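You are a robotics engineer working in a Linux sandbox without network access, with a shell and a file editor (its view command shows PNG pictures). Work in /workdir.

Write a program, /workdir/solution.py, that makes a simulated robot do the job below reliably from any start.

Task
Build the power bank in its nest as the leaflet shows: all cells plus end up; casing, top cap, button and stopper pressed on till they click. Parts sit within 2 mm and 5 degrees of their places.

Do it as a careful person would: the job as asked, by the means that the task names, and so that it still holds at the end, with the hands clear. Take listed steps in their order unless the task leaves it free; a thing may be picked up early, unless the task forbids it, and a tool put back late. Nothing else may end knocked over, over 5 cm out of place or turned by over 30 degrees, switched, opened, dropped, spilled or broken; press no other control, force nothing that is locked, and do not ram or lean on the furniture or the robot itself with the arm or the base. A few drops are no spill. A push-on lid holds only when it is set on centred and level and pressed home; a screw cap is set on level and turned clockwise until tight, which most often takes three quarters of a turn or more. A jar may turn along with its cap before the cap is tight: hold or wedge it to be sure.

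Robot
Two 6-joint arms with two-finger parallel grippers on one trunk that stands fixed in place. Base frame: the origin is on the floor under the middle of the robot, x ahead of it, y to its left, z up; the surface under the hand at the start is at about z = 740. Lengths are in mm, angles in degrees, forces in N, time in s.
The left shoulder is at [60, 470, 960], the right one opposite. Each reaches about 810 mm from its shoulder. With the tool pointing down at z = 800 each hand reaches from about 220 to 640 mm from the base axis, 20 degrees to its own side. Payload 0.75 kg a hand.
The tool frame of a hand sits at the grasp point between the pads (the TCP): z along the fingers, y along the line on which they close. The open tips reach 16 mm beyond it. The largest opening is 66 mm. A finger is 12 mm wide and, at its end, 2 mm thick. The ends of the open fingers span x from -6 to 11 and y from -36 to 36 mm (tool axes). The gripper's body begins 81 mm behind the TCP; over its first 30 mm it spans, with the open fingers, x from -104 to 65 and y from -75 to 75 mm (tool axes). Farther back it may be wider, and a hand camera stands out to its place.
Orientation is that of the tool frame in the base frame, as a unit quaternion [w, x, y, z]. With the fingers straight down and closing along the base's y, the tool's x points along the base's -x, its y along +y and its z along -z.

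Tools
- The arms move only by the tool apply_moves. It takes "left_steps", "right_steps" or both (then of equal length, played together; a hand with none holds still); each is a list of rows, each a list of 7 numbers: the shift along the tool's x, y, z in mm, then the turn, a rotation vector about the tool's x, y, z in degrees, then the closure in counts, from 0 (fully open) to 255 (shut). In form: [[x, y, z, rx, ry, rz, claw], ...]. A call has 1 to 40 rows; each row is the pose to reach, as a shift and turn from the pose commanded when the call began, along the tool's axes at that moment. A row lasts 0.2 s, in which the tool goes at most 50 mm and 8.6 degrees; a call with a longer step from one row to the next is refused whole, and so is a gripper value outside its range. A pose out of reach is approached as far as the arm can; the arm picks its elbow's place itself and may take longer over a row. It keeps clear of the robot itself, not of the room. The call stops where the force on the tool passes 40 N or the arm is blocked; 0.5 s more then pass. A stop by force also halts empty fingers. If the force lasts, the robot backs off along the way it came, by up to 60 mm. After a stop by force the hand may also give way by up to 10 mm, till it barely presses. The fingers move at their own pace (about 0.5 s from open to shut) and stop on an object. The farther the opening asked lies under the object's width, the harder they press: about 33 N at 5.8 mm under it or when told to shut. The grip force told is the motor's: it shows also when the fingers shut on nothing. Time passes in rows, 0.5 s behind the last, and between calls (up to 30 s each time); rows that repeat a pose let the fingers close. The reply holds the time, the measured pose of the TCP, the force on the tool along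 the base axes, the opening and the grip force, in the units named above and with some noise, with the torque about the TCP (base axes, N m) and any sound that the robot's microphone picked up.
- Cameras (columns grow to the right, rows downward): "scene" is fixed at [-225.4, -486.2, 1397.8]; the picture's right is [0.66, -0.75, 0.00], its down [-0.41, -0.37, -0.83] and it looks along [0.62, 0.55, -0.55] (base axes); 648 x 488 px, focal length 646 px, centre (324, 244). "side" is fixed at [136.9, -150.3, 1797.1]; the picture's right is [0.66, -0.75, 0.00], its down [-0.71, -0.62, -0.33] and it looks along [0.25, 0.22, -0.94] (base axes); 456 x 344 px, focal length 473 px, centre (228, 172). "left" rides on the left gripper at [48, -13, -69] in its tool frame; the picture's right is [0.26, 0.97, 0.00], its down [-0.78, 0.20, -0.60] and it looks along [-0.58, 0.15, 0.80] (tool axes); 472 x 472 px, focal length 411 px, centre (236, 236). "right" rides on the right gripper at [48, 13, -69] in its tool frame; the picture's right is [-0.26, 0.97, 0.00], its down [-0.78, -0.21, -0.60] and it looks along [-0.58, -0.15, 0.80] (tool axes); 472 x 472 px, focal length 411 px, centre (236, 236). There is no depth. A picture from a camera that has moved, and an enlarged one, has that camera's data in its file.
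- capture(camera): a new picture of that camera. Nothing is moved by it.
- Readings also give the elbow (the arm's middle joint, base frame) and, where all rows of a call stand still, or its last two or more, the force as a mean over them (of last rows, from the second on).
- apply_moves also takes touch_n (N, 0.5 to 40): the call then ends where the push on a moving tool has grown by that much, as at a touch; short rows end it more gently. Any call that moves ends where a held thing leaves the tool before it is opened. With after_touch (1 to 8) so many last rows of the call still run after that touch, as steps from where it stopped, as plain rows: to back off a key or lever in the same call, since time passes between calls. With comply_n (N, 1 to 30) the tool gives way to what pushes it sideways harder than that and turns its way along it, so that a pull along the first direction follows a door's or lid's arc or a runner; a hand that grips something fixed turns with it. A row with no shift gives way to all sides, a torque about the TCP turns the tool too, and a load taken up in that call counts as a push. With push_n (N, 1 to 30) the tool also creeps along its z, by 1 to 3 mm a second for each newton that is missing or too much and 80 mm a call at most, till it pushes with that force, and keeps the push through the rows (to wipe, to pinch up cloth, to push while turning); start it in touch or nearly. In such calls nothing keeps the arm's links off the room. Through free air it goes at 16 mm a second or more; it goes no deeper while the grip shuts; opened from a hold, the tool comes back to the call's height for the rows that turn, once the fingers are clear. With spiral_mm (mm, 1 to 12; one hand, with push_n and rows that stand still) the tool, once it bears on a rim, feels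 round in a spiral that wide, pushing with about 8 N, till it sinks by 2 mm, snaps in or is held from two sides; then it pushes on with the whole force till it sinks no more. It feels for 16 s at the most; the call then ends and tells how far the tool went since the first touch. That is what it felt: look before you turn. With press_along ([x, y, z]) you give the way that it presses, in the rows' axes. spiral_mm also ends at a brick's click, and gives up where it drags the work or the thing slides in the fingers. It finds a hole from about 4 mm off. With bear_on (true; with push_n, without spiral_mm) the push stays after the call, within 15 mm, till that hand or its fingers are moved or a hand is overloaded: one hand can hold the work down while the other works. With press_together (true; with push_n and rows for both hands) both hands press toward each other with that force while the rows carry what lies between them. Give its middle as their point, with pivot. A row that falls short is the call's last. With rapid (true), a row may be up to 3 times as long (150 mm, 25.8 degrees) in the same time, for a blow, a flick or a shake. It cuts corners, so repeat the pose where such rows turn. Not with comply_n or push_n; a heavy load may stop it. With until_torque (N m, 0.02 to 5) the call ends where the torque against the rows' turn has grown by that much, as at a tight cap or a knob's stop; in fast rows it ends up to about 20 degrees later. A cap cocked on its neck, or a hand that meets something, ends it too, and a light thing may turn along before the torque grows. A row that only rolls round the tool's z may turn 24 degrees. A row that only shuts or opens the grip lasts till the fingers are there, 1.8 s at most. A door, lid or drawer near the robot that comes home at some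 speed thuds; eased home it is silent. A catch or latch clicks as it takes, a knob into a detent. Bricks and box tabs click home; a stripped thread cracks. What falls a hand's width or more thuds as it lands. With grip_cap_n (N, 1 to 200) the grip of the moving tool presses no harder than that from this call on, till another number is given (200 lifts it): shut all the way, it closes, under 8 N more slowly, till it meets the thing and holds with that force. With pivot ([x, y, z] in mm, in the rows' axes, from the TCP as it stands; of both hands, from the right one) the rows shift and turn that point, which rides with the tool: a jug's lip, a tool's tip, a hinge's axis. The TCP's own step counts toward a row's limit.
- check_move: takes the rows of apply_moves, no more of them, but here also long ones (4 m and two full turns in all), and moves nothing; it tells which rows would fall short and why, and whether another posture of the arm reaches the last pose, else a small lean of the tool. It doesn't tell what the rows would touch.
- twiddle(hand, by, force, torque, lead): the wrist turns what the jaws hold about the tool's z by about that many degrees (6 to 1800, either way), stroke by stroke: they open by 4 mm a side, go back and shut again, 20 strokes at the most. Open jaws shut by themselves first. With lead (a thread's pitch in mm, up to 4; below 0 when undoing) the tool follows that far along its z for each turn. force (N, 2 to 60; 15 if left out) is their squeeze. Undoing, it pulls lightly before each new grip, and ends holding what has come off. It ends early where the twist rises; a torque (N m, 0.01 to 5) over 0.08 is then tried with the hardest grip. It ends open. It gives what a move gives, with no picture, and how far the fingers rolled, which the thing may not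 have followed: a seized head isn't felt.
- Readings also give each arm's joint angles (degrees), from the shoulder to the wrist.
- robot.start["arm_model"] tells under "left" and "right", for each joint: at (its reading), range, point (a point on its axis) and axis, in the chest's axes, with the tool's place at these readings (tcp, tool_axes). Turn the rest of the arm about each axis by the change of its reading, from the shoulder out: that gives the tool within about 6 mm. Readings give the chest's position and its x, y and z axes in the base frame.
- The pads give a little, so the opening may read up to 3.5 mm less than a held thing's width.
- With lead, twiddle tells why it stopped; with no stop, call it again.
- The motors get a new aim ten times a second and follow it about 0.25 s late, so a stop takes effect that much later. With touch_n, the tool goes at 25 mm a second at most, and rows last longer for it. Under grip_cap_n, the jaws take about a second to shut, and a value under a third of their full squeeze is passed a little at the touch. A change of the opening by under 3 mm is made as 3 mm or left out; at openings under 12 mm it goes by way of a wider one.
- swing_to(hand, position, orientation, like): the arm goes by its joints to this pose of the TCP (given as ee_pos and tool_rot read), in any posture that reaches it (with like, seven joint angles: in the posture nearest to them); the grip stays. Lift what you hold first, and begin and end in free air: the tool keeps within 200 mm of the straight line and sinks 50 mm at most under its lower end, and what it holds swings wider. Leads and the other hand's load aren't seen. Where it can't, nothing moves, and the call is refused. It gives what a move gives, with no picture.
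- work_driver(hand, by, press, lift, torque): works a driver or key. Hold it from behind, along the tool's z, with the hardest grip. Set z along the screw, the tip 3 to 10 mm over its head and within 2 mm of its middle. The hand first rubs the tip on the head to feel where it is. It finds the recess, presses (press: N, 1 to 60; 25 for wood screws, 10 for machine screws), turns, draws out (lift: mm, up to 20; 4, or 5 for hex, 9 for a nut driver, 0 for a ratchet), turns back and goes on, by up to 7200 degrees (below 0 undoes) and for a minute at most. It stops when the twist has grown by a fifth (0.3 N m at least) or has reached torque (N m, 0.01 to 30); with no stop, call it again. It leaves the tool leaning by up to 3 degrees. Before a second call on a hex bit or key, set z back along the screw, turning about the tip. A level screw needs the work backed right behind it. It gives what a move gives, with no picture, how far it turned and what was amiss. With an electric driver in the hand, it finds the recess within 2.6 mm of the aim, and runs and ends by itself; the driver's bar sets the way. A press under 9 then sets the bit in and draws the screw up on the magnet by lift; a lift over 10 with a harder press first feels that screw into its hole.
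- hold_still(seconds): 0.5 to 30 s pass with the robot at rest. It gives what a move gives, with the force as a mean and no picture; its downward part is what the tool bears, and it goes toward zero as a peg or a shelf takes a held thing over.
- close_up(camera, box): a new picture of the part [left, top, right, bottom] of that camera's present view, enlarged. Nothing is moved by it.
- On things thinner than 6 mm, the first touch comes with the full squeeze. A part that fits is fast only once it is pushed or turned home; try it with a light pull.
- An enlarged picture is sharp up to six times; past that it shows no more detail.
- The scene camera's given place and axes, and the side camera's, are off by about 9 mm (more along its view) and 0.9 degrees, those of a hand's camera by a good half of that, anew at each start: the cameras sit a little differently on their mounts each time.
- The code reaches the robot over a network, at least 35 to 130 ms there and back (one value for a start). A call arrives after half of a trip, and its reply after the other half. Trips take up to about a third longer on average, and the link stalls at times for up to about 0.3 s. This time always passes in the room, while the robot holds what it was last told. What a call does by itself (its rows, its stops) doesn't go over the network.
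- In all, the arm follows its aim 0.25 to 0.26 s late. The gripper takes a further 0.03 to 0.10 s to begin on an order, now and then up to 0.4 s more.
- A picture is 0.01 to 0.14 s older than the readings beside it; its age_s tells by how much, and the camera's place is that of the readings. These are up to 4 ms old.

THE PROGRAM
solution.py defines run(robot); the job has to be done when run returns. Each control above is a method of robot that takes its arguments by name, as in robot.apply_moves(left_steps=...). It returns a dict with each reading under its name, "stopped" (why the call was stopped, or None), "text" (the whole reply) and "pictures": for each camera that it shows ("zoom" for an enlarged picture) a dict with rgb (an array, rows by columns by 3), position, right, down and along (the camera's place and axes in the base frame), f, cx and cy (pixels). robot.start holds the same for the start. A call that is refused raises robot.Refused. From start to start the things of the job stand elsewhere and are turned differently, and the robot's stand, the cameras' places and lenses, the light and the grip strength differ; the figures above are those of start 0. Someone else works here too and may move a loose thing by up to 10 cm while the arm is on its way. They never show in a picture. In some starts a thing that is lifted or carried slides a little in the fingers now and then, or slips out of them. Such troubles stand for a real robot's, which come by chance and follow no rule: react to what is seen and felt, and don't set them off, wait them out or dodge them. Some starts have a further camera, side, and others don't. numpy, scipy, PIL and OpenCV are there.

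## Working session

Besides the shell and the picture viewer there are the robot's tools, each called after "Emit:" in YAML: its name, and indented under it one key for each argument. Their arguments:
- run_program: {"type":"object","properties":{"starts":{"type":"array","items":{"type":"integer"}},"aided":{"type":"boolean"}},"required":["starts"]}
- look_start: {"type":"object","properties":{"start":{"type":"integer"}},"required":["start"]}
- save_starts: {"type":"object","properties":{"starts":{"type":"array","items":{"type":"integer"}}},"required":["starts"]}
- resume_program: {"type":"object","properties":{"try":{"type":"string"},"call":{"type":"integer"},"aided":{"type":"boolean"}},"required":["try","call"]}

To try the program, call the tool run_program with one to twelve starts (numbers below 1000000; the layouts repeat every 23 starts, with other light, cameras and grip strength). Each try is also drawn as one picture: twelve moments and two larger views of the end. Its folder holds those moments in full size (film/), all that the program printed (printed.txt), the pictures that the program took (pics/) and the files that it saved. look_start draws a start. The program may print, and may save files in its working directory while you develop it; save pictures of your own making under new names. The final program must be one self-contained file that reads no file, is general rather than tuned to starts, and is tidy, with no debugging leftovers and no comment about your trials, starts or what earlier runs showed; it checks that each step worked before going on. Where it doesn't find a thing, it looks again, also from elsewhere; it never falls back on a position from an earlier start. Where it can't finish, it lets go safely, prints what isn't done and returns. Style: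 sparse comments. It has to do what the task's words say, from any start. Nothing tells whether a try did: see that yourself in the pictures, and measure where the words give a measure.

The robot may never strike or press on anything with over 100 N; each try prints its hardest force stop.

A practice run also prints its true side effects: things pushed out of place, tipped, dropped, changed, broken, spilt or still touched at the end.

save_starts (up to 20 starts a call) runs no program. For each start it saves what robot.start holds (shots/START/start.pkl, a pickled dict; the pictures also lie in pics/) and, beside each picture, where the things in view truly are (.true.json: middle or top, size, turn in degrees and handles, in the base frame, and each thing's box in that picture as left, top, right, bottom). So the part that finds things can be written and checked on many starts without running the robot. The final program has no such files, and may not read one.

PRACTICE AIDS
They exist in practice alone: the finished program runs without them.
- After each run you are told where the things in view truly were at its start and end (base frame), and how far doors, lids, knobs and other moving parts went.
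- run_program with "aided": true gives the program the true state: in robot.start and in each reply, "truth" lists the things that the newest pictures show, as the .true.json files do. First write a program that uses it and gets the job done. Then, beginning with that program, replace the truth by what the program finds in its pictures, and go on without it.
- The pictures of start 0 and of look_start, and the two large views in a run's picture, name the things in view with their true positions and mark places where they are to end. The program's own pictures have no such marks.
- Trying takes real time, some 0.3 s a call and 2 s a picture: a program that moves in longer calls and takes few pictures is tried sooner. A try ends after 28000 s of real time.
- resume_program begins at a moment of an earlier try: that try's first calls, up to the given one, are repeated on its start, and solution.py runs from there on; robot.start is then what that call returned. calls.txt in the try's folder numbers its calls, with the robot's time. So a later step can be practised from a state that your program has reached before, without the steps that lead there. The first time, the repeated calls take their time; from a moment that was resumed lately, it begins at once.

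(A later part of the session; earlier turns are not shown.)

```bash
cd /workdir; cat src/b_mesh.py src/d_vision.py
```

```text
# ---------------------------------------------------------------- shapes

PAINT = {
    'black': (45, 45, 48), 'hole': (30, 30, 31), 'base': (55, 57, 64), 'white': (175, 175, 165),
    'silver': (170, 172, 175), 'grey': (118, 122, 126), 'ink': (60, 62, 66), 'table': (85, 122, 148),
    'green': (30, 115, 55), 'pcb': (34, 96, 58), 'yellow': (170, 128, 22), 'orange': (180, 88, 30),
    'red': (155, 42, 38), 'blue': (30, 58, 122), 'purple': (92, 42, 128), 'finger': (30, 30, 31),
}
TONES = np.array(list(PAINT.values()), float)


def outline(length, width, z, radius=0.0, x=0.0, y=0.0, steps=4):
    """A level loop: a rectangle, its corners rounded if a radius is given."""
    points = []
    for k, (sx, sy) in enumerate(((1, 1), (-1, 1), (-1, -1), (1, -1))):
        for a in np.radians(90 * k + (np.linspace(0, 90, steps + 1) if radius else np.zeros(1))):
            points.append((x + sx * (length / 2 - radius) + radius * np.cos(a),
                           y + sy * (width / 2 - radius) + radius * np.sin(a), z))
    return np.array(points)


def circle(diameter, z, x=0.0, y=0.0, n=24):
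    a = np.arange(n) * 2 * np.pi / n
    return np.c_[x + diameter / 2 * np.cos(a), y + diameter / 2 * np.sin(a), np.full(n, z)]


def square_round(x0, x1, width, z, x, n=24):
    """A rectangle as a loop that pairs point for point with a circle about x."""
    d = circle(2, 0, n=n)[:, :2]
    d /= np.abs(d).max(1, keepdims=True)
    return np.c_[x + d[:, 0] * np.where(d[:, 0] > 0, x1 - x, x - x0), d[:, 1] * width / 2, np.full(n, z)]


def patch(loop, paint):
    return [(loop[0], loop[i], loop[i + 1], paint) for i in range(1, len(loop) - 1)]


def loft(loops, paint, ends=True):
    """Skin over loops that run up the outside and down the inside; paint is one name or one per band."""
    paints = [paint] * (len(loops) + 1) if isinstance(paint, str) else paint
    faces = patch(loops[0][::-1], paints[0]) + patch(loops[-1], paints[-1]) if ends else []
    for a, b, colour in zip(loops, loops[1:], paints[1:]):
        for i in range(len(a)):
            faces += [(a[i - 1], a[i], b[i], colour), (a[i - 1], b[i], b[i - 1], colour)]
    return faces


def block(length, width, z0, z1, paint, x=0.0, y=0.0, radius=0.0):
    return loft([outline(length, width, z, radius, x, y) for z in (z0, z1)], paint)


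def moved(faces, T):
    return [(*apply(T, f[:3]), f[3]) for f in faces]


class Mesh:
    """Painted triangles and the edges between them that can show in a picture."""

    def __init__(self, faces):
        tri = np.array([f[:3] for f in faces])
        normal = np.cross(tri[:, 1] - tri[:, 0], tri[:, 2] - tri[:, 0])
        keep = norm(normal) > 1e-9
        self.tri, self.normal = tri[keep], unit(normal[keep])
        self.paint = np.array([list(PAINT).index(f[3]) for f in faces])[keep]
        self.lo, self.hi = self.tri.min((0, 1)), self.tri.max((0, 1))
        keys = [[tuple(v) for v in t] for t in np.round(self.tri, 3).tolist()]
        sides = {}
        for i, t in enumerate(keys):
            for k in range(3):
                sides.setdefault(tuple(sorted((t[k - 1], t[k]))), []).append((i, k))
        edges = []
        for users in sides.values():
            (i, k), j = users[0], users[-1][0]
            cos = self.normal[i] @ self.normal[j]
            alike = i != j and self.paint[i] == self.paint[j]
            if not (alike and cos > 0.9999):
                edges.append((i, j, k, not (alike and cos > 0.85)))
        i, j, k, sharp = np.array(edges).T
        self.ends = np.stack([self.tri[i, k - 1], self.tri[i, k]], 1)
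        self.beside, self.sharp = np.c_[i, j], sharp > 0


    def skin(self):
        """Points all over the surface, close enough to leave no gap in a height map."""
        points = []
        for tri in self.tri:
            a, b, c = np.roll(tri, -np.argmin(norm(np.roll(tri, -1, 0) - np.roll(tri, -2, 0))), 0)
            s = np.linspace(0, 1, int(max(norm(b - a), norm(c - a)) / 1.2) + 2)[:, None, None]
            t = np.linspace(0, 1, int(norm(c - b) / 1.2) + 2)[:, None]
            points.append((a + s * (b - a + t * (c - b))).reshape(-1, 3))
        points = np.concatenate(points)
        return points[np.unique(np.floor(points / 0.9) @ (1, 2 ** 12, 2 ** 24), return_index=True)[1]]

# ---------------------------------------------------------------- fitting shapes to pictures

class View:
    """A picture with its camera's pose T (axes: right, down, along)."""

    def __init__(self, picture):
        self.rgb = np.asarray(picture['rgb'])[..., :3]
        self.f, self.centre = picture['f'], np.array([picture['cx'], picture['cy']], float)
        axes = np.c_[picture['right'], picture['down'], picture['along']]
        self.T = pose(picture['position'], Rotation.from_matrix(axes).as_matrix())
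        self.size = np.array(self.rgb.shape[1::-1])
        self.soft = cv2.GaussianBlur(self.rgb.astype(np.float32), (0, 0), 0.7)

    def pixels(self, Xc):
        return self.centre + self.f * Xc[..., :2] / np.maximum(Xc[..., 2:], 1e-3)

    def project(self, X):
        return self.pixels(apply(inv(self.T), X))

    def rays(self, u):
        d = (np.asarray(u, float) - self.centre) / self.f
        return np.concatenate([d, np.ones(d.shape[:-1] + (1,))], -1)

    def on_plane(self, u, z):
        d = self.rays(u) @ self.T[:3, :3].T
        return self.T[:3, 3] + d * ((z - self.T[2, 3]) / np.minimum(d[..., 2], -1e-3))[..., None]

    def inside(self, u, margin=0):
        return np.all((u >= margin) & (u <= self.size - margin), -1)

    def sample(self, u):
        u = (u - 0.5).astype(np.float32)
        return cv2.remap(self.soft, u[..., 0], u[..., 1], cv2.INTER_LINEAR, borderMode=cv2.BORDER_REPLICATE)


def cast(view, bodies, u):
    """For each pixel the depth, body number and colour of the first (mesh, pose) hit."""
    depth, owner, colour = np.full(len(u), np.inf), np.full(len(u), -1), np.zeros((len(u), 3))
    rays, x, y = view.rays(u), u[:, 0].astype(np.float32), u[:, 1].astype(np.float32)
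    for number, (mesh, T) in enumerate(bodies):
        M = inv(view.T) @ T
        corners = apply(M, list(itertools.product(*zip(mesh.lo, mesh.hi))))
        if corners[:, 2].max() < 5:
            continue
        near = np.arange(len(u))
        if corners[:, 2].min() > 5:
            box = view.pixels(corners)
            near = np.flatnonzero(np.all((u >= box.min(0)) & (u <= box.max(0)), 1))
            if not len(near):
                continue
        tri, normal = apply(M, mesh.tri), mesh.normal @ M[:3, :3].T
        offset = np.sum(normal * tri[:, 0], 1)
        front = np.flatnonzero((offset < 0) & (tri[:, :, 2].max(1) > 5))
        tri = tri[front]
        px = view.pixels(tri).astype(np.float32)
        lo, hi = px.min(1), px.max(1)
        cut = tri[:, :, 2].min(1) < 5
        lo[cut], hi[cut] = -1e6, 1e6
        xs, ys = x[near, None], y[near, None]
        p, t = np.nonzero((xs >= lo[:, 0]) & (xs <= hi[:, 0]) & (ys >= lo[:, 1]) & (ys <= hi[:, 1]))
        p = near[p]
        walls = np.cross(tri, np.roll(tri, -1, 1))
        hit = np.all(np.einsum('nkj,nj->nk', walls[t], rays[p]) <= 0, 1)
        p, t = p[hit], front[t[hit]]
        z = offset[t] / np.minimum(np.sum(normal[t] * rays[p], 1), -1e-9)
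        order = np.argsort(-z)
        order = order[z[order] < depth[p[order]]]
        p, t = p[order], t[order]
        depth[p], owner[p] = z[order], number
        colour[p] = TONES[mesh.paint[t]] * (0.55 + 0.45 * np.clip(mesh.normal[t] @ T[2, :3], -0.3, 1))[:, None]
    return depth, owner, colour


def tone(colour):
    return np.log(np.asarray(colour) + 10.0)


def visible_edges(view, bodies, others, count):
    """About count points on the edges of the bodies that should show, with the step in tone across each."""
    pieces = []
    for mesh, T in bodies:
        eye = apply(inv(T), view.T[:3, 3])
        facing = (np.sum(mesh.normal * (eye - mesh.tri[:, 0]), 1) > 0)[mesh.beside]
        pieces.append(apply(T, mesh.ends[np.where(mesh.sharp, facing.any(1), facing.sum(1) == 1)]))
    ends = np.concatenate(pieces)
    cam = apply(inv(view.T), ends)
    length = norm(np.diff(view.pixels(cam), axis=1)[:, 0])
    length = np.where(cam[:, :, 2].min(1) > 10, np.minimum(length, 1000), 0)
    total = np.cumsum(length)
    pitch = np.clip(total[-1] / count / 2, 2.5, 14)
    s = np.arange(pitch / 2, total[-1], pitch)
    index = np.searchsorted(total, s)
    t = ((total[index] - s) / length[index])[:, None]
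    a, b = cam[index, 0], cam[index, 1]
    Xc = a + t * (b - a)
    u = view.pixels(Xc)
    along = unit(view.pixels(b) - view.pixels(a))
    seen = view.inside(u, 4)
    Xc, u, n = Xc[seen], u[seen], along[seen, ::-1] * (1, -1)
    hits = cast(view, bodies + others, np.r_[u - 1.2 * n, u + 1.2 * n])
    depth, owner, colour = (h.reshape(2, len(u), *h.shape[1:]) for h in hits)
    slack = 1.0 + 6 * Xc[:, 2] / view.f
    own = (owner >= 0) & (owner < len(bodies)) & (np.abs(depth - Xc[:, 2]) < slack)
    keep = own.any(0) & (depth > Xc[:, 2] - slack).all(0)
    # What lies beyond an outline may be the table or something white.
    steps = np.stack([np.diff(tone(np.where(owner[..., None] < 0, PAINT[ground], colour)), axis=0)[0]
                      for ground in ('table', 'white')], 1)
    keep &= norm(steps).max(1) > 0.22
    return apply(view.T, Xc[keep]), u[keep], n[keep], steps[keep]


def hue(step):
    return step - step.mean(-1, keepdims=True)


def likeness(change, steps, noise, least=0.0):
    size, expected = norm(change)[..., None], norm(steps)[:, None]
    cos = (change @ np.swapaxes(unit(steps), 1, 2)) / (size + 1e-6)
    strength = np.clip(size / np.clip(0.6 * expected, 3 * noise, 10 * noise), 0, 1) * (size > noise) * (expected > least)
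    return (np.clip((cos - 0.45) / 0.4, 0, 1) * strength).max(-1)


def edge_candidates(view, u, n, steps, reach, most=4):
    """Offsets along n at which the picture shows a step like the expected one, and how well it does."""
    t = np.arange(-reach - 2, reach + 3)
    line = u[:, None] + t[None, :, None] * n[:, None]
    side = (n[:, ::-1] * (1.5, -1.5))[:, None]
    c = (view.sample(line) + view.sample(line + side) + view.sample(line - side)) / 3
    slope = norm(c[:, 2:] - c[:, :-2])
    left, mid, right = slope[:, :-2], slope[:, 1:-1], slope[:, 2:]
    logs = tone(c)
    change = logs[:, 4:] - logs[:, :-4]
    score = np.maximum(likeness(change, steps, 0.07), likeness(hue(change), hue(steps), 0.05, 0.17))
    score *= (mid >= left) & (mid > right) & (mid > 2.0) & view.inside(line[:, 2:-2], 2)
    offset = t[2:-2] + 0.5 * (left - right) / np.minimum(left - 2 * mid + right, -1e-6)
    best = np.argsort(-score * (1 - 0.3 * (t[2:-2] / reach) ** 2), 1)[:, :most]
    score = np.take_along_axis(score, best, 1)
    return np.where(score > 0, np.take_along_axis(offset, best, 1), 0), score


def edge_jacobian(view, X, n, origin):
    Xc = apply(inv(view.T), X)
    g = np.c_[n, -np.sum(n * Xc[:, :2], 1) / Xc[:, 2]] * (view.f / Xc[:, 2:]) @ view.T[:3, :3].T
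    return np.c_[g, np.cross(X - origin, g) * np.pi / 180]


SCATTER = np.random.default_rng(0).normal(size=(800, 6))
EDGE_WEIGHT = 0.5


class Fit:
    """The pose T at which a rigid group of (mesh, pose in the group) best matches the views.

    cov is the covariance of the guess; others are (mesh, pose) that may hide the group.
    score is the share of expected edge points found, info what the pictures alone tell about T.
    """

    def __init__(self, views, group, guess, cov, others=(), count=300, rounds=4):
        self.T, self.score, self.points, self.info = guess, 0.0, 0, np.zeros((6, 6))
        prior, search = np.linalg.inv(cov), cov
        for _ in range(rounds):
            bodies = [(mesh, self.T @ local) for mesh, local in group]
            rows = []
            for view in views:
                X, u, n, steps = visible_edges(view, bodies, [*others, *view.fingers()], count)
                if len(X):
                    J = edge_jacobian(view, X, n, self.T[:3, 3])
                    sigma = np.percentile(np.sqrt(np.sum(J @ search * J, 1)), 90)
                    reach = int(np.clip(2.5 * sigma + 2, 4, 45))
                    rows.append((J, *edge_candidates(view, u, n, steps, reach), np.full(len(J), reach)))
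            if sum(len(r[0]) for r in rows) < 12:
                self.score, self.points = 0.0, 0
                return
            J, offset, score, reach = (np.concatenate(x) for x in zip(*rows))
            step = self.settle(J, offset, score, reach.max(), search, prior, gap(self.T, guess))
            self.T = nudged(self.T, step)
            motion = np.abs(J @ step).max()
            if motion < 1.0:
                break
            search = np.linalg.inv(prior + J.T @ J / len(J) / min(0.4 * motion + 0.7, 6) ** 2)

    def settle(self, J, offset, score, reach, search, prior, past):
        # Edges of a rare direction, such as a long part's ends, get as much say as all the others.
        leverage = np.sum(J @ np.linalg.inv(J.T @ J + np.linalg.inv(search) * len(J) / 4) * J, 1)
        say = leverage / leverage.sum() / 2 + 0.5 / len(J)
        d = np.zeros((1, 6))
        width = max(reach / 6, 1.2)
        if reach > 5:
            some = np.unique(np.searchsorted(np.cumsum(say), (np.arange(160) + 0.5) / 160))
            t = np.arange(-reach - 1, reach + 2)
            root = np.linalg.cholesky(search).T
            for sigma, scale, kept in ((width, 1.2, 20), (max(width / 2, 1.0), 0.4, 8)):
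                table = (score[some, None] * np.exp(-0.5 * ((t[:, None] - offset[some, None]) / sigma) ** 2)).max(-1)
                table[:, [0, -1]] = 0
                tries = np.r_[d, np.resize(d, SCATTER.shape) + SCATTER @ root * scale]
                at = np.clip(np.rint(tries @ J[some].T).astype(int) + reach + 1, 0, len(t) - 1)
                d = tries[np.argsort(-table[np.arange(len(table)), at].sum(1))[:kept]]
            d = np.r_[d, np.zeros((1, 6))]
        for sigma in np.r_[np.geomspace(max(0.7 * width, 1.3), 0.7, 4 if reach <= 5 else 7), 0.6, 0.6]:
            r = offset - (d @ J.T)[..., None]
            w = score * np.exp(-0.5 * (r / sigma) ** 2)
            found = w.max(-1)
            w *= EDGE_WEIGHT * min(1, 1 / sigma) / (w.sum(-1, keepdims=True) + 0.25)
            H = J.T @ (w.sum(-1)[..., None] * J)
            d = d + np.linalg.solve(H + prior, ((w * r).sum(-1) @ J - (past + d) @ prior)[..., None])[..., 0]
        best = np.argmax(found @ say * min(len(J), 80) - 0.5 * np.sum((past + d) @ prior * (past + d), 1))
        self.score, self.points, self.info = found[best] @ say, len(J), H[best]
        return d[best]
```

```bash
cd /workdir; cat src/h_find.py
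```

```text
# ---------------------------------------------------------------- finding things

HUES = {'red': (-12, 10, 0.5), 'orange': (12, 32, 0.55), 'yellow': (35, 58, 0.5), 'green': (105, 162, 0.4),
        'blue': (213, 240, 0.42), 'purple': (255, 305, 0.3)}
TABLE_TONE = np.array([102.0, 127, 142])
NEST_PAINT = {'black': 'base', 'grey': 'base', 'green': 'green', 'yellow': 'yellow'}


class Shot(View):
    """A hand camera's picture, whose pose follows the arm's calibration."""

    def __init__(self, picture, arm):
        super().__init__(picture)
        self.arm, self.q, self.width, self.masks = arm, arm.q, arm.width, {}
        self.place()
        some = self.soft[::4, ::4]
        h, s, v = cv2.split(cv2.cvtColor(some / 255, cv2.COLOR_RGB2HSV))
        table = (h > 180) & (h < 225) & (s > 0.18) & (s < 0.5) & (v > 0.3)
        if table.sum() > 300:
            arm.balance = TABLE_TONE / np.median(some[table], 0)
        self.balance = arm.balance.astype(np.float32)

    def place(self):
        self.T = self.arm.tool(self.q) @ self.arm.lens()

    def fingers(self):
        return [(mesh, self.arm.tool(self.q) @ pose((0, side * self.width / 2, 0))) for side, mesh in FINGERS.items()]

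    def mask(self, colour):
        if not self.masks:
            rgb = self.soft * self.balance
            h, s, v = cv2.split(cv2.cvtColor(rgb / 255, cv2.COLOR_RGB2HSV))
            found = {name: ((h - lo) % 360 < hi - lo) & (s > least) & (v > 0.12) for name, (lo, hi, least) in HUES.items()}
            logs = np.log((rgb + 2) / (TABLE_TONE + 2).astype(np.float32))
            light, warmth = logs[..., 1], logs[..., 0] - logs[..., 2]
            found['black'] = (light < -0.45) & (((s < 0.25) & (warmth > 0.15)) | (light < -1.3))
            found['grey'] = (light > -0.6) & (light < 0.3) & (s < 0.2) & (warmth > 0.2) & (warmth + 0.3 * light < 0.46)
            found['bright'] = (light > 0) & (s < 0.2) & (warmth > 0.2)
            found['not table'] = (np.abs(warmth) > 0.2) | (light < -0.9)
            self.masks = {name: m.astype(np.uint8) for name, m in found.items()}
        return self.masks[colour]

    def cover(self, bodies, paint=None, margin=2):
        """Where in the picture the bodies, or their faces of one paint, should show."""
        image = np.zeros(self.size[::-1], np.uint8)
        for mesh, T in bodies:
            tri = apply(inv(self.T) @ T, mesh.tri)
            front = (np.sum(np.cross(tri[:, 1], tri[:, 2]) * tri[:, 0], 1) < 0) & (tri[:, :, 2].min(1) > 3)
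            corners = np.rint(self.pixels(tri) - 0.5).astype(np.int32)
            for k in np.argsort(mesh.tri[:, :, 2].mean(1)):
                if front[k]:
                    cv2.fillConvexPoly(image, corners[k], int(paint in (None, list(PAINT)[mesh.paint[k]])))
        return cv2.dilate(image, np.ones((2 * margin + 1,) * 2, np.uint8))

    def clear(self):
        """The pixels that look down at the table past the fingers."""
        u = np.stack(np.meshgrid(*(np.linspace(0, n, 30) for n in self.size)), -1)
        steep = cv2.resize((unit(self.rays(u)) @ -self.T[2, :3]).astype(np.float32), tuple(self.size)) > 0.45
        return steep.astype(np.uint8) * (1 - self.cover(self.fingers(), margin=8))


def nest_guesses(shot):
    """Poses of the nest that would explain a green or yellow stripe in the picture."""
    for colour, end in (('green', 1), ('yellow', -1)):
        for contour in cv2.findContours(shot.mask(colour), cv2.RETR_EXTERNAL, cv2.CHAIN_APPROX_NONE)[0]:
            if len(contour) < 30:
                continue
            (x, y), sides, turn = cv2.minAreaRect(shot.on_plane(contour[:, 0] + 0.5, TABLE + 6)[:, :2].astype(np.float32))
            if 33 < max(sides) < 56 and 4 < min(sides) < 12.5:
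                R = about(2, (turn + 90 * (sides[1] > sides[0])) % 180 - 180)
                yield pose((x, y, TABLE + 10) - R @ (30 * end, -25.9, 0), R)


ALONE = np.eye(4)


def sight_nest(shot, nest=None):
    """The best fit of the nest in one shot, or None."""
    tries = [(T, spread((4, 4, 10), 2.5)) for T in nest_guesses(shot)
             if (norm(gap(T, nest.T)[:2]) < 70 if nest else 300 < T[0, 3] < 750 and abs(T[1, 3]) < 450)]
    if nest:
        tries.append((nest.T, view_doubt(shot, nest.T[:3, 3]) + spread(1, 0.3)))
    fits = [Fit([shot], [(SHAPES['nest'], ALONE)], T, cov, rounds=5) for T, cov in tries]
    return max((fit for fit in fits if fit.score > 0.42 and fit.points > 120), key=lambda fit: fit.score, default=None)


def levelled(T, z):
    return pose((*T[:2, 3], z), about(2, np.degrees(np.arctan2(T[1, 0], T[0, 0]))))


GRID, ORIGIN, EXTENT = 2.0, np.array([180.0, -640.0]), (370, 650)
GRID_POINTS = ORIGIN + GRID * np.stack(np.indices(EXTENT), -1)


def cell_of(X):
    """Row and column of points in the maps of the table."""
    at = np.clip(np.rint((X[..., :2] - ORIGIN) / GRID).astype(int), 0, np.array(EXTENT) - 1)
    return at[..., 0], at[..., 1]


class Evidence:
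    """Maps of how much of a colour the shots show at some height over the table."""

    def __init__(self, shots, nest, furniture=(), built=()):
        self.shots, self.nest, self.furniture, self.built, self.layers, self.maps = shots, nest, furniture, built, {}, {}

    def at(self, colour, z):
        if colour not in self.layers:
            self.layers[colour] = []
            for shot in self.shots:
                valid, mask = shot.clear, shot.mask(colour)
                if colour == 'grey':
                    mask = mask | shot.mask('bright') * (1 - shot.cover([thing.body() for thing in self.furniture], margin=3))
                if colour in NEST_PAINT:
                    valid = valid * (1 - shot.cover([self.nest.body()], NEST_PAINT[colour]))
                valid = valid * (1 - shot.cover([t.body() for t in self.built if KINDS[t.kind].colour == colour], margin=4))
                self.layers[colour].append(np.dstack([mask * valid, valid]) * np.uint8(255))
        z = 2 * round(z / 2)
        if (colour, z) not in self.maps:
            plane = np.array([[0, GRID, ORIGIN[0]], [GRID, 0, ORIGIN[1]], [0, 0, z], [0, 0, 1]])
            total = np.zeros(EXTENT + (2,), np.float32)
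            for shot, layer in zip(self.shots, self.layers[colour]):
                K = np.array([[shot.f, 0, shot.centre[0] - 0.5], [0, shot.f, shot.centre[1] - 0.5], [0, 0, 1]])
                total += cv2.warpPerspective(layer, K @ (inv(shot.T) @ plane)[:3], EXTENT[::-1],
                                             flags=cv2.WARP_INVERSE_MAP | cv2.INTER_LINEAR)
            self.maps[colour, z] = total[..., 0] / (total[..., 1] + 40), total[..., 1] / 255
        return self.maps[colour, z]

    def search(self, colour, slices, yaws, allowed, most, least, ring=0.5, holes=1):
        """Peaks (score, x, y, yaw) of how well level slices (z, outline) lie in the colour, with little of it round them."""
        rows, columns = np.nonzero(allowed & (self.at(colour, slices[0][0])[0] > least))
        if not len(rows):
            return []
        half = int(max(norm(points).max() for _, points in slices) / GRID) + 6
        window = np.s_[max(rows.min() - half - 8, 0):rows.max() + half + 8,
                       max(columns.min() - half - 8, 0):columns.max() + half + 8]
        maps = [cv2.morphologyEx(self.at(colour, z)[0][window], cv2.MORPH_CLOSE, np.ones((holes, holes))) for z, _ in slices]
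        scores = []
        for yaw in yaws:
            each = []
            for shown, (_, points) in zip(maps, slices):
                inner = np.zeros((2 * half + 1,) * 2, np.uint8)
                corners = (points @ about(2, yaw)[:2, :2].T)[:, ::-1] / GRID + half
                cv2.fillConvexPoly(inner, np.rint(corners * 16).astype(np.int32), 1, shift=4)
                outer = cv2.dilate(inner, np.ones((7, 7), np.uint8)) - inner
                inner = cv2.erode(inner, np.ones((3, 3), np.uint8)) if inner.sum() > 60 else inner
                kernel = (inner / inner.sum() - ring * outer / outer.sum()).astype(np.float32)
                each.append(cv2.filter2D(shown, -1, kernel))
            scores.append(0.5 * (np.min(each, 0) + np.mean(each, 0)))
        best, which = np.max(scores, 0) * allowed[window], np.argmax(scores, 0)
        peaks = []
        for _ in range(most):
            i, j = np.unravel_index(np.argmax(best), best.shape)
            if best[i, j] < least:
                break
            peaks.append((best[i, j], *(ORIGIN + GRID * np.array([i + window[0].start, j + window[1].start])), yaws[which[i, j]]))
            cv2.circle(best, (int(j), int(i)), max(half - 6, 12) * 2 // 3, 0, -1)
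        return peaks


def region(x0, x1, y0, y1):
    allowed = np.zeros(EXTENT, bool)
    (i0, i1), (j0, j1) = cell_of(np.array([[x0, y0], [x1, y1]]))
    allowed[i0:i1, j0:j1] = True
    return allowed


def find_furniture(evidence):
    """The mats on either side of the nest, and the leaflet and the box behind it."""
    x, y = evidence.nest.T[:2, 3]
    things = []
    for kind, z, length, width, area in (
            ('cell mat', 6, 205, 290, (-140, 40, -340, -140)), ('narrow mat', 6, 150, 290, (-140, 40, 130, 360)),
            ('leaflet', 0, 420, 20, (110, 200, -110, 110)), ('box', 0, 150, 20, (150, 270, -480, -280))):
        slices = [(TABLE + z, outline(length, width, 0)[:, :2])]
        for _, px, py, yaw in evidence.search('not table', slices, np.arange(-114, -65, 1.5),
                                              region(*np.add(area, (x, x, y, y))), 1, 0.3, ring=0.8):
            things.append(Thing(kind, pose((px, py, TABLE), about(2, yaw))))
    return things


def height_map(bodies, floor=TABLE):
    heights = np.full(EXTENT, floor, np.float32)
    for mesh, T in bodies:
        X = apply(T, mesh.skin)
        np.maximum.at(heights, cell_of(X), X[:, 2].astype(np.float32))
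    return heights


def resting(mesh, R, x, y, ground):
    """The pose with rotation R, the middle over (x, y) and the lowest point on the ground."""
    middle = R @ (mesh.lo + mesh.hi) / 2
    return pose((x - middle[0], y - middle[1], ground - (mesh.tri @ R[2]).min()), R)


def apart(kind, A, B):
    """The angle between two rotations of a part, twins counted as the same."""
    if KINDS[kind].is_round:
        return angle(A[:, 2], B[:, 2])
    return min(norm(rotvec(A @ twin @ B.T)) for twin in KINDS[kind].twins)


def best_shots(shots, mesh, T, most):
    """The shots that show most of a body, and that from near."""
    X = apply(T, mesh.skin[::len(mesh.skin) // 40])
    worth = []
    for shot in shots:
        Xc = apply(inv(shot.T), X)
        u = shot.pixels(Xc)
        shown = shot.inside(u, 2) & (Xc[:, 2] > 20)
        share = shot.clear[u[shown, 1].astype(int), u[shown, 0].astype(int)].sum() / len(X)
        worth.append(share ** 2 / Xc[:, 2].mean() if share > 0.25 else 0)
    return [shots[k] for k in np.argsort(worth)[::-1][:most] if worth[k] > 0]


def fit_part(shots, mesh, T, cov, others=(), **options):
    """A fit about the body's middle, so that doubt about its turn does not move it."""
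    M = centred(mesh)
    fit = Fit(shots, [(mesh, inv(M))], T @ M, cov, others, **options)
    fit.T = fit.T @ inv(M)
    return fit


def slices_of(mesh, rest, floor):
    """Level outlines of a resting part: its top face, or two cuts through a tall one."""
    X = apply(resting(mesh, rest, 500, 0, floor), mesh.skin)
    heights = height_map([(mesh, resting(mesh, rest, 500, 0, floor))], 0)
    tall = X[:, 2].max() - floor
    cuts = [(floor + tall * k, tall / 8) for k in (0.3, 0.85)] if tall > 35 else [(np.median(heights[heights > 0]), 99)]
    return [(z, cv2.convexHull((X[np.abs(X[:, 2] - z) < reach, :2] - (500, 0)).astype(np.float32))[:, 0]) for z, reach in cuts]


def find_parts(evidence, kinds, allowed, ground, raised=0):
    """Candidates (worth, thing) for the kinds of part, lying so much raised over the ground."""
    hiding = [thing.body() for thing in [*evidence.furniture, *evidence.built] if thing.kind in ('nest', 'cell mat', *KINDS)]
    level, found = np.median(ground[allowed]) + (6 if raised else 2), []
    for name in kinds:
        kind, mesh = KINDS[name], SHAPES[name]
        is_long = mesh.hi[0] > 45
        for rest, likely in kind.rests:
            yaws = np.arange(0, 360 if 0.1 < abs(rest[2, 2]) < 0.9 else 180, 30 if max(mesh.hi) < 20 else 7.5)
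            if apart(name, rest, about(2, 90) @ rest) < 1:
                yaws = [0]
            for match, x, y, yaw in evidence.search(kind.colour, slices_of(mesh, rest, level + raised), yaws, allowed,
                                                    kind.count + 5, 0.3, holes=7 if is_long and name != 'casing' else 1):
                R = about(2, yaw) @ rest
                cov = spread((4, 2.5, 3), (7, 3, 3), about(2, yaw)) if is_long else spread(2.5, 7)
                for R in [R, HALF_TURN @ R][:1 + (apart(name, R, HALF_TURN @ R) > 179 and name != 'cell')]:
                    floor = np.median(ground[cell_of(apply(resting(mesh, R, x, y, 0), mesh.skin[::50]))])
                    T = resting(mesh, R, x, y, floor + max(raised, 1))
                    fit = fit_part(best_shots(evidence.shots, mesh, T, 4), mesh, T, cov, hiding, count=120, rounds=5)
                    found.append((likely * fit.score * match, Thing(name, fit.T)))
    return found


def choose_parts(candidates, wanted, present=()):
    """The best candidates that do not take up the same room, as many of each kind as wanted."""
    chosen = []
    for worth, thing in sorted(candidates, key=lambda pair: -pair[0]):
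        if worth > 0.13 and sum(t.kind == thing.kind for t in chosen) < wanted[thing.kind] and not any(
                KINDS[t.kind].colour == KINDS[thing.kind].colour and overlapping(t, thing) for t in [*chosen, *present]):
            chosen.append(thing)
    return chosen


def overlapping(a, b):
    for one, other in ((a, b), (b, a)):
        X = apply(inv(other.T) @ one.T, one.mesh.skin[::20])
        if np.all((X > other.mesh.lo - (0, 0, 4)) & (X < other.mesh.hi + (0, 0, 4)), 1).mean() > 0.2:
            return True
    return False


def work_area(evidence):
    """Where the parts of this job can lie: on the table, off the leaflet and the next station."""
    x, y = evidence.nest.T[:2, 3]
    other, seen = evidence.at('not table', TABLE)
    table = cv2.morphologyEx(((other < 0.2) & (seen > 0.5)).astype(np.uint8), cv2.MORPH_OPEN, np.ones((5, 5)))
    table *= region(x - 300, x + 400, y - 485, y + 520)
    rows, columns = (np.flatnonzero(table.sum(axis) > 40) for axis in (1, 0))
    (x0, y0), (x1, y1) = ORIGIN + GRID * np.array([[rows[0], columns[0]], [rows[-1], columns[-1]]])
    behind = height_map([thing.body() for thing in evidence.furniture if thing.kind in ('leaflet', 'box')]) > TABLE + 20
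    return region(x0 + 8, x1, y0, y1 - 8) & ~behind


def shows(shot, bodies, X):
    """Which of the points X no body or finger hides in a shot."""
    u, Xc = shot.project(X), apply(inv(shot.T), X)
    return shot.inside(u, 3) & (Xc[:, 2] > 10) & (cast(shot, [*bodies, *shot.fingers()], u)[0] > Xc[:, 2] - 1.5)


def brightness(shot, X):
    return tone(shot.sample(shot.project(X)).mean(-1))


def plus_sign(shots, cell, others):
    """Above 0 if the cell's ends look as its pose says (a ring round a nub at plus, a plain disc at minus), below if swapped."""
    votes = [(0, 0)]
    for shot, (T, sign) in itertools.product(shots, ((cell.T, 1), (cell.turned(OVER), -1))):
        rings = apply(T, [circle(d, 64.7, n=16) for d in (2, 5, 6.6, 7.9, 9.6, 11.2)])
        facing = unit(shot.T[:3, 3] - rings[0, 0]) @ T[:3, 2]
        shown = shows(shot, others, rings.reshape(-1, 3)).reshape(6, -1).all(0)
        if facing > 0.35 and shown.sum() >= 6:
            tones = brightness(shot, rings[:, shown])
            contrast = np.ptp(np.median(tones - tones.mean(0), 1))
            votes.append((facing * shown.mean(), sign * (1 if contrast > 0.04 else -1)))
    return max(votes)[1]


def label_ink(shot, T):
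    """How much print a casing at T shows where the large line of its label belongs."""
    x, z = np.meshgrid(np.arange(-36, 36, 0.5), np.arange(-22, 22, 0.5))
    X = apply(T, np.stack([x, np.full(x.shape, -14.2), 41 + z], -1))
    if unit(shot.T[:3, 3] - X[0, 0]) @ T[:3, 1] > -0.2:
        return 0.0
    tones = brightness(shot, X).astype(np.float32)
    ink = np.abs(cv2.GaussianBlur(tones, (0, 0), 1) - cv2.GaussianBlur(tones, (0, 0), 8))
    return ink[(np.abs(x) < 24) & (np.abs(z - 6) < 4.5)].mean() / np.median(ink[np.abs(z) > 15])


def outline_match(shot, thing, T, others, alike):
    """How well the thing at T covers just its colour in an enlarged shot; alike marks other things of that colour."""
    u = np.stack(np.meshgrid(*(np.linspace(1, n - 2, 70) for n in shot.size)), -1).reshape(-1, 2)
    at = tuple(u.astype(int).T[::-1])
    own = cast(shot, [(thing.mesh, T), *others, *shot.fingers()], u)[1] == 0
    colour, counts = shot.mask(KINDS[thing.kind].colour)[at] > 0, alike[at] == 0
    return (own & colour & counts).sum() / max(((own | colour) & counts).sum(), 1)
```

```bash
cd /workdir; cat src/i_plan.py src/e_kin.py
```

```text
# ---------------------------------------------------------------- grasps and room for the hand

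REACH = 596.0
TIP = np.array([3.5, 0.0, 16.0])


def box_points(x, y, z, pitch):
    axes = [np.linspace(lo, hi, int(np.ceil((hi - lo) / pitch)) + 1) for lo, hi in (x, y, z)]
    X = np.array(list(itertools.product(*axes)))
    return X[((X == X.min(0)) | (X == X.max(0))).any(1)]


def finger_points(depths, pitch):
    points = []
    for z in depths:
        x0, x1, inner, outer = (np.interp(z, FINGER_SECTIONS[:, 0], column) for column in FINGER_SECTIONS.T[1:])
        points += [box_points((x0, x1), side, (z, z), pitch) for side in ((inner, outer), (-outer - 1e-3, -inner - 1e-3))]
    return np.concatenate(points)


FINGER_ENDS, FINGER_ROOTS = finger_points((16, 11, 5, -2, -10, -19), 7), finger_points((-30, -44, -57), 20)
HAND_BODY = np.concatenate([box_points(*box, 22) for box in (
    ((-22, 35), (-78, 78), (-97, -68)), ((45, 69), (-27, 27), (-89, -67)), ((-112, -55), (-25, 25), (-141, -99)),
    ((-33, 33), (-33, 33), (-210, -120)))])


# Balls (centre and radius, in the tool frame) that hold the hand; the forearm's are added between elbow and wrist.
HAND_BALLS = np.array([(3, -30, 0, 22), (3, 30, 0, 22), (3, -38, -38, 32), (3, 38, -38, 32), (6, -55, -83, 38), (6, 55, -83, 38),
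                       (6, 0, -90, 42), (57, 0, -78, 30), (-83, 0, -120, 44), (0, 0, -150, 50)], float)
BALL_RADII = np.r_[HAND_BALLS[:, 3], np.full(6, 58.0)]


def balls(arm, q):
    T, points, _ = chain(arm.shoulder, q)
    share = np.linspace(0, 1, 6)[:, None]
    return np.concatenate([apply(T, HAND_BALLS[:, :3]), points[..., 2:3, :] * share + points[..., 3:4, :] * (1 - share)], -2)


def between_arms(arm, q, other):
    """The room left between an arm at joint angles q and the other arm as it stands."""
    distance = norm(balls(arm, q)[..., None, :] - balls(other, other.q))
    return (distance - BALL_RADII - BALL_RADII[:, None]).min((-1, -2))


def opened(points, opening):
    return points + np.sign(points[:, 1:2] + 1e-6) * EY * opening / 2


def disc(radius):
    return cv2.getStructuringElement(cv2.MORPH_ELLIPSE, (2 * radius + 1,) * 2)


class Room:
    """Height maps of what the hand has to keep off: a tight one for the fingertips, a wide one for the rest."""

    def __init__(self, heights, for_tips=None):
        self.tight = cv2.dilate(heights if for_tips is None else for_tips, disc(1))
        self.wide = cv2.dilate(heights, disc(5))

    @staticmethod
    def over(heights, T, points):
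        X = apply(T.astype(np.float32), points.astype(np.float32))
        return (X[..., 2] - heights[cell_of(X)]).min(-1)

    def for_tips(self, T, opening):
        return self.over(self.tight, T, opened(FINGER_ENDS, opening))

    def for_hand(self, T, opening):
        return self.over(self.wide, T, np.r_[opened(FINGER_ROOTS, opening), HAND_BODY])


def strain(q):
    """A cost for joint angles near the arm's limits; infinite beyond them."""
    reach = np.sqrt(UPPER ** 2 + FOREARM ** 2 + 2 * UPPER * FOREARM * np.cos(np.radians(q[..., 2] - UPPER_LEAN)))
    spare = np.minimum(q - LOWER_LIMIT, UPPER_LIMIT - q)[..., [0, 1, 3, 4, 5]].min(-1)
    cost = (np.maximum(reach - 560, 0) / 36) ** 2 + (np.maximum(20 - spare, 0) / 15) ** 2 + (q[..., 3] / 90) ** 2
    return np.where((reach < REACH) & (spare > 4) & (q[..., 2] < UPPER_LIMIT[2] - 8), cost, np.inf)


class Grasp:
    """The tool's pose T in the part's frame, the width between the fingers, and how little this grasp is liked."""

    def __init__(self, point, R, bite, width, cost, last=True):
        self.T, self.width, self.cost, self.last = pose(point - R @ (TIP - bite * EZ), R), width, cost, last


# The tool points down and closes along y; a lean about y brings the camera over the part if it is positive.
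FACINGS = (DOWN, HALF_TURN @ DOWN)
LEANS = np.arange(-45, 46, 5.0)
# For the long parts: the width, and how far over the underside the fingertips end, in order of liking.
HOLDS = {'bottom cap': (25, (5, 6.5)), 'green plate': (21.7, (-1.8, -3, 0.4)), 'black holder': (21.7, (4, 6.5)),
         'orange holder': (21.7, (2.5, 5)), 'red plate': (18, (-2.5, -4, 0.4)), 'board': (18.3, (-3, -4.5, 0.4)),
         'top cap': (29, (3.5, 5.2)), 'casing': (28.4, (64,))}


@functools.cache
def grasps_of(kind):
    grasps = []
    if kind in HOLDS:
        width, feet = HOLDS[kind]
        for facing, lean, along, (rank, foot) in itertools.product(FACINGS, LEANS, (0, -12, 12, -26, 26, -38, 38), enumerate(feet)):
            point = np.array([along, 0, foot + 5 * abs(np.sin(np.radians(lean)))])
            cost = 0.5 * ((lean - 15) / 35) ** 2 + (along / 22) ** 2 + 0.6 * rank
            grasps.append(Grasp(point, facing @ about(1, lean), 0, width, cost))
    if kind == 'casing':
        # A lying casing is pinched by a short wall, with one finger in its mouth.
        for end, side, facing, (slope, bite) in itertools.product(
                (UPRIGHT, OVER), (-1, 1), FACINGS, ((40, 5.0), (44, 4.2), (49, 3.4), (55, 2.6))):
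            for way in (-1, 1):
                R = end @ about(0, way * slope) @ about(2, 90) @ facing
                point = (0, 0, 41) + end @ (54.5 * side, 7.0 * way, 41 - bite)
                grasps.append(Grasp(point, R, 0, 1.1, (5 - bite) / 2, last=False))
    if kind == 'cell':
        for lean, (height, cost) in itertools.product(np.arange(-135, 136, 7.5), ((48, 0), (56, 0.3), (38, 0.5), (16, 1))):
            grasps.append(Grasp(height * EZ, DOWN @ about(1, lean), 3.5, 18, cost + 0.3 * ((lean - 10) / 45) ** 2 * (abs(lean) < 60)))
    if kind in SMALL:
        ways = [(0, 12.8)] if kind == 'button' else [(0, 10.1), (90, 17.1)]
        for (turn, width), lean, bite in itertools.product(ways, np.arange(-180, 180, 7.5), (2.0, 0.3, -1.2)):
            cost = 0.3 * min(((lean - 10) / 45) ** 2, 1.5) + 0.5 * (2 - bite)
            grasps.append(Grasp(8.6 * EZ, about(2, turn) @ DOWN @ about(1, lean), bite, width, cost))
    return grasps


def twins_of(kind, T):
    """The poses in which a part looks as it does at T and stands the same way up."""
    if not KINDS[kind].is_round:
        return [T @ pose(R=twin) for twin in KINDS[kind].twins if twin[2, 2] > 0 and (kind != 'casing' or twin is UPRIGHT)]
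    if abs(T[2, 2]) > 0.95:
        return list(T @ pose(R=about(2, np.arange(0, 360, 15))))
    level = unit(np.cross(EZ, T[:3, 2]))
    return [pose(T[:3, 3], np.c_[np.cross(y, T[:3, 2]), y, T[:3, 2]]) for y in (level, -level)]


# A part that no square grasp reaches is taken askew (roll, yaw); it lines up with the fingers as they close.
SQUARE = [(0, 0)]
ASKEW = list(itertools.product((0, -7, 7, -14, 14), (0, -15, 15, -28, 28)))
GAPES = (14, 7)


def skewed(T, roll, yaw):
    pinch = apply(T, TIP[None])[..., 0, :]
    turn = rot(yaw * EZ) @ rot((roll * unit(np.cross(T[..., :3, 1], EZ))).reshape(-1, 3)).reshape(T[..., :3, :3].shape)
    R = turn @ T[..., :3, :3]
    return pose(pinch - R @ TIP + abs(roll) / 7 * EZ, R)


def rate_tool(arm, T, widths, room):
    """The cost of gripping that width at each tool pose, and how far the fingers may open there."""
    cost = np.where((T[..., 2, 2] < -0.45) & (np.abs(T[..., 2, 1]) < 0.45), 8 * T[..., 2, 1] ** 2, np.inf)
    opening, live = np.zeros(cost.shape), np.isfinite(cost)
    if live.any():
        cost[live] += strain(arm.joints(T[live]))
    for width in np.unique(widths):
        live = np.isfinite(cost) & (widths == width)
        if not live.any():
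            continue
        at = T[live]
        back = shifted(at, -22 * at[:, :3, 2])
        hand = np.minimum(room.for_hand(at, width + GAPES[0]), room.for_hand(back, width + GAPES[0]))
        extra = np.where((hand > 3) & np.isfinite(strain(arm.joints(back))), np.maximum(14 - hand, 0) / 10, np.inf)
        gape, free = np.zeros(len(at)), np.isfinite(extra)
        free[free] = room.for_tips(at[free], width + 2) > 0.3
        for wide in GAPES[::-1]:
            free[free] = np.minimum(room.for_tips(at[free], width + wide), room.for_tips(back[free], width + wide)) > 0.3
            gape[free] = wide
        cost[live] += extra + np.select([gape == GAPES[0], gape > 0], [0, 0.8], np.inf)
        opening[live] = width + gape
    return cost, opening


class Station:
    """A place where a part is or could be put, given by its equivalent poses."""

    def __init__(self, poses, toll=0.0, skews=SQUARE):
        self.ways, self.toll = list(itertools.product(poses, skews)), toll


def rate_stations(arms, grasps, stations, room):
    """Notes in each station the best of its ways for each choice of arm and grasp, with cost and opening."""
    ways = [way for station in stations for way in station.ways]
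    T = np.array([P for P, _ in ways])[:, None] @ np.array([grasp.T for grasp in grasps])
    widths = np.tile([grasp.width for grasp in grasps], (len(ways), 1)).astype(float)
    toll = np.tile([grasp.cost / 2 for grasp in grasps], (len(ways), 1))
    for k, (_, (roll, yaw)) in enumerate(ways):
        if roll or yaw:
            T[k], widths[k] = skewed(T[k], roll, yaw), widths[k] + abs(yaw) / 2 * (widths[k] > 5)
            toll[k] += 0.5 + (roll / 9) ** 2 + (yaw / 18) ** 2
    cost, opening = (np.concatenate(x, 1) for x in zip(*(rate_tool(arm, T, widths, room) for arm in arms)))
    cost += np.tile(toll, len(arms))
    first = 0
    for station in stations:
        own = cost[first:first + len(station.ways)]
        station.cost, station.way = own.min(0) + station.toll, own.argmin(0)
        station.opening = opening[first + station.way, np.arange(cost.shape[1])]
        first += len(station.ways)


TRANSFER = 2.5


def cheapest_route(start, between, goal, direct=True):
    """The cost and the legs (from, to, choice of arm and grasp) of the best way to the goal."""
    stations = [start, *between, goal]
    cost = np.array([station.cost for station in stations])
    total, routes = np.r_[0, np.full(len(stations) - 1, np.inf)], [[] for _ in stations]
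    for turn in range(4):
        holding = total[:-1, None] + cost[:-1]
        if turn:
            holding[0] = np.inf
        arriving = holding.min(0) + cost + TRANSFER
        if not (turn or direct):
            arriving[-1] = np.inf
        before = list(routes)
        for k in np.flatnonzero(arriving.min(1) < total - 1e-6):
            choice = arriving[k].argmin()
            source = holding[:, choice].argmin()
            total[k], routes[k] = arriving[k, choice], before[source] + [(stations[source], stations[k], choice)]
    return total[-1], routes[-1]


def free_spots(heights, area, radius, near, most=8):
    """Points (x, y, z) with level ground for that radius all round, the nearest first."""
    kernel = disc(int(radius / GRID))
    level = (cv2.dilate(heights, kernel) - cv2.erode(heights, kernel) < 0.5) & (heights < TABLE + 7)
    level &= cv2.erode(area.astype(np.uint8), kernel) > 0
    cells = np.argwhere(level[::4, ::4]) * 4
    X = np.c_[ORIGIN + GRID * cells, heights[tuple(cells.T)]]
    spots = []
    while len(X) and len(spots) < most:
        spots.append(X[np.argmin(norm(X[:, :2] - near))])
        X = X[norm(X - spots[-1]) > 45 + 12 * len(spots)]
    return spots


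def stations_at(kind, spots):
    mesh, stations = SHAPES[kind], []
    rests = [UPRIGHT] + {'casing': [about(0, -90)], 'cell': [ON_SIDE], 'button': [ON_SIDE], 'stopper': [ON_SIDE]}.get(kind, [])
    for spot, rest in itertools.product(spots, rests):
        period = 360 if rest is not UPRIGHT or kind == 'casing' else 1 if KINDS[kind].is_round else 360 // len(KINDS[kind].twins)
        toll = 1.0 * (rest is UPRIGHT and kind in SMALL) + 0.5 * (rest is not UPRIGHT)
        for yaw in range(0, period, 15):
            stations.append(Station(twins_of(kind, resting(mesh, about(2, yaw) @ rest, *spot)), toll))
    return stations

# ---------------------------------------------------------------- arm kinematics

UPPER, UPPER_LEAN, FOREARM, HAND = 305.9, 11.25, 300.0, 199.7
FLANGE = np.array([[0.0, 0, 1], [0, 1, 0], [-1, 0, 0]])
LOWER_LIMIT = np.array([-100.0, -60, 8, -170, 12, -171])
UPPER_LIMIT = np.array([100.0, 68.5, 165, 170, 122, 171])


def chain(shoulder, q):
    """Tool pose, and a point and the axis of each joint, for joint angles q (..., 6)."""
    q = np.moveaxis(np.asarray(q, float), -1, 0)
    base = about(2, q[0])
    elbow = shoulder + UPPER * (base @ about(1, q[1] + UPPER_LEAN))[..., 2]
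    fore = base @ about(1, q[1] + q[2] - 90)
    wrist = elbow + FOREARM * fore[..., 0]
    rolled = fore @ about(0, q[3])
    R = rolled @ about(1, q[4]) @ about(0, q[5]) @ FLANGE
    points = np.stack(np.broadcast_arrays(shoulder, shoulder, elbow, wrist, wrist, wrist), -2)
    axes = np.stack([base[..., 2], base[..., 1], base[..., 1], fore[..., 0], rolled[..., 1], R[..., 2]], -2)
    return pose(wrist + HAND * R[..., 2], R), points, axes


def solve_joints(shoulder, T):
    """Joint angles for tool poses T (..., 4, 4), elbow up; nan where the arm is too short."""
    w = T[..., :3, 3] - HAND * T[..., :3, 2] - shoulder
    r = norm(w)
    with np.errstate(invalid='ignore'):
        lift = np.degrees(np.arccos((UPPER ** 2 + r ** 2 - FOREARM ** 2) / (2 * UPPER * r)))
        bend = np.degrees(np.arccos((r ** 2 - UPPER ** 2 - FOREARM ** 2) / (2 * UPPER * FOREARM)))
    q0 = np.degrees(np.arctan2(w[..., 1], w[..., 0]))
    q1 = np.degrees(np.arccos(w[..., 2] / r)) - lift - UPPER_LEAN
    q2 = bend + UPPER_LEAN
    M = np.swapaxes(about(2, q0) @ about(1, q1 + q2 - 90), -1, -2) @ T[..., :3, :3] @ FLANGE.T
    wrist = np.degrees([np.arctan2(M[..., 1, 0], -M[..., 2, 0]), np.arccos(np.clip(M[..., 0, 0], -1, 1)),
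                        np.arctan2(M[..., 0, 1], M[..., 0, 2])])
    return np.stack([q0, q1, q2, *wrist], -1)
```

```bash
cd /workdir; grep -n "^\[" runs/029_start13/log.txt | awk -F'[][]' '$2>=455 && $2<=770' | grep -v "stack\|locate" | cut -c1-150 | cut -d: -f2- | head -90
```

```text
[473] LOOK board h [ 9.8  9.9 11.2 11.3] off [[1.3, 1.3], [1.0, 0.9]]
[480] DIP
[483] LOOK board h [4.2 4.5 3.1 3.3] off [[0.2, 0.3], [1.3, 0.8]]
[483] ENTERED board 2.65 [4.2 4.5 3.1 3.3] low 3.9
[483] LOWERED board [4.2 4.5 3.1 3.3]
[488] SEEN board z [0.8 0.9 0.5 0.6] xy [[0.3, -0.7], [0.3, -0.5]] TRUE [490, -25, 829] yaw -89 tilt 0
[488] BUILT board 11 sim 706 real 975 cpu 57 mem 523
[488] PICK casing left cost 5.3 ASIDE [348.  48. 740.] at [54.5  7.  77. ] z [ 0.    0.64 -0.77] 15.1 15.1
[491] PICK casing left cost 5.2 ASIDE [348.  48. 740.] at [ 0.   0.  64.9] z [ 0.17 -0.   -0.98] 42.4 42.4
[501] PUT casing
[508] PICK casing right cost 2.6 last at [ 0.   0.  65.7] z [ 0.34 -0.   -0.94] 42.4 42.4
[529] LOOK casing h [92.9 93.5 93.4 94. ] off [[-1.0, -0.5], [0.4, -1.2]]
[532] DIP
[535] LOOK casing h [69.4 69.9 68.1 68.6] off [[0.8, 0.6], [-1.8, -1.2]]
[535] ENTERED casing 75 [69.4 69.9 68.1 68.6] low 0.0
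[542] LOOK casing h [15.6 16.  16.1 16.5] off [[1.0, 1.0], [0.0, 0.1]]
[548] DIP
[551] LOOK casing h [8.2 9.2 8.6 9.6] off [[1.4, 1.6], [-0.4, -0.9]]
[551] ENTERED casing 14 [8.2 9.2 8.6 9.6] low 0.0
[562] DIP
[566] LOOK casing h [ 8.7 10.   8.7  9.9] off [[0.9, 0.8], [-0.2, 0.2]]
[569] LOOK casing h [ 9.9 11.4  9.4 10.8] off [[1.9, 1.7], [-1.6, -0.8]]
[580] DIP
[584] LOOK casing h [ 9.3 10.2  8.8  9.7] off [[0.6, 0.6], [-0.2, -0.1]]
[587] LOOK casing h [11.2 12.  10.3 11.2] off [[1.4, 1.1], [-0.5, 0.4]]
[598] DIP
[602] LOOK casing h [ 9.9 10.9  8.8  9.9] off [[1.1, 0.8], [-1.1, -0.3]]
[605] LOOK casing h [10.8 12.   9.7 10.9] off [[1.3, 1.1], [-0.6, 0.2]]
[616] DIP
[620] LOOK casing h [ 9.8 10.4  9.2  9.8] off [[1.1, 0.9], [-0.8, 0.1]]
[623] LOOK casing h [12.6 13.3 11.8 12.6] off [[0.6, 0.4], [-0.1, 0.5]]
[634] DIP
[638] LOOK casing h [11.  10.8 10.4 10.2] off [[0.7, 0.4], [-0.8, 0.3]]
[641] LOOK casing h [10.8 10.8 10.2 10.2] off [[1.1, 0.9], [-0.3, 0.5]]
[652] DIP
[656] LOOK casing h [6.5 7.4 6.4 7.3] off [[-0.2, -0.3], [0.9, 1.2]]
[659] LOOK casing h [11.9 12.5  9.8 10.4] off [[1.0, 1.1], [1.9, 1.8]]
[663] DIP
[667] LOOK casing h [7.1 7.2 6.1 6.2] off [[1.6, 1.5], [2.1, 2.4]]
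[670] LOOK casing h [12.  12.3 10.9 11.2] off [[1.3, 1.1], [2.0, 2.8]]
[679] DIP
[683] LOOK casing h [7.5 7.2 5.2 5. ] off [[-0.2, -0.2], [1.0, 1.2]]
[686] LOOK casing h [12.7 12.5  9.8  9.6] off [[0.7, 0.6], [0.5, 1.4]]
[697] DIP
[701] LOOK casing h [ 9.  11.6  9.  11.7] off [[-0.5, -0.8], [-2.9, -1.7]]
[704] LOOK casing h [10.1 12.9  9.7 12.5] off [[-0.4, -0.7], [-3.3, -2.0]]
[714] DIP
[718] LOOK casing h [10.  10.   9.5  9.5] off [[0.3, 0.1], [0.1, 0.7]]
[721] LOOK casing h [13.7 13.8 13.3 13.4] off [[-0.0, -0.2], [0.1, 0.6]]
[732] DIP
[736] LOOK casing h [10.5  8.   9.3  6.8] off [[-1.6, -1.6], [4.0, 4.3]]
[739] LOOK casing h [14.1 11.9 13.3 11.1] off [[-1.9, -1.9], [3.0, 3.4]]
[750] DIP
[753] LOOK casing h [3.2 3.9 3.4 4. ] off [[0.1, -0.0], [0.4, 0.9]]
[753] ENTERED casing 7 [3.2 3.9 3.4 4. ] low 0.0
[754] LOWERED casing [2.  1.9 2.5 2.5]
[760] PRESSED casing False
[765] SEEN casing z [2.9 3.5 2.5 3. ] xy [[1.3, -2.2], [1.1, -1.5]] TRUE [490, -25, 795] yaw 90 tilt 0
[765] BUILT casing 12 sim 967 real 1913 cpu 74 mem 523
[765] PICK top cap right cost 2.6 last at [0.  0.  5.2] z [ 0.34 -0.   -0.94] 43.0 43.0
```

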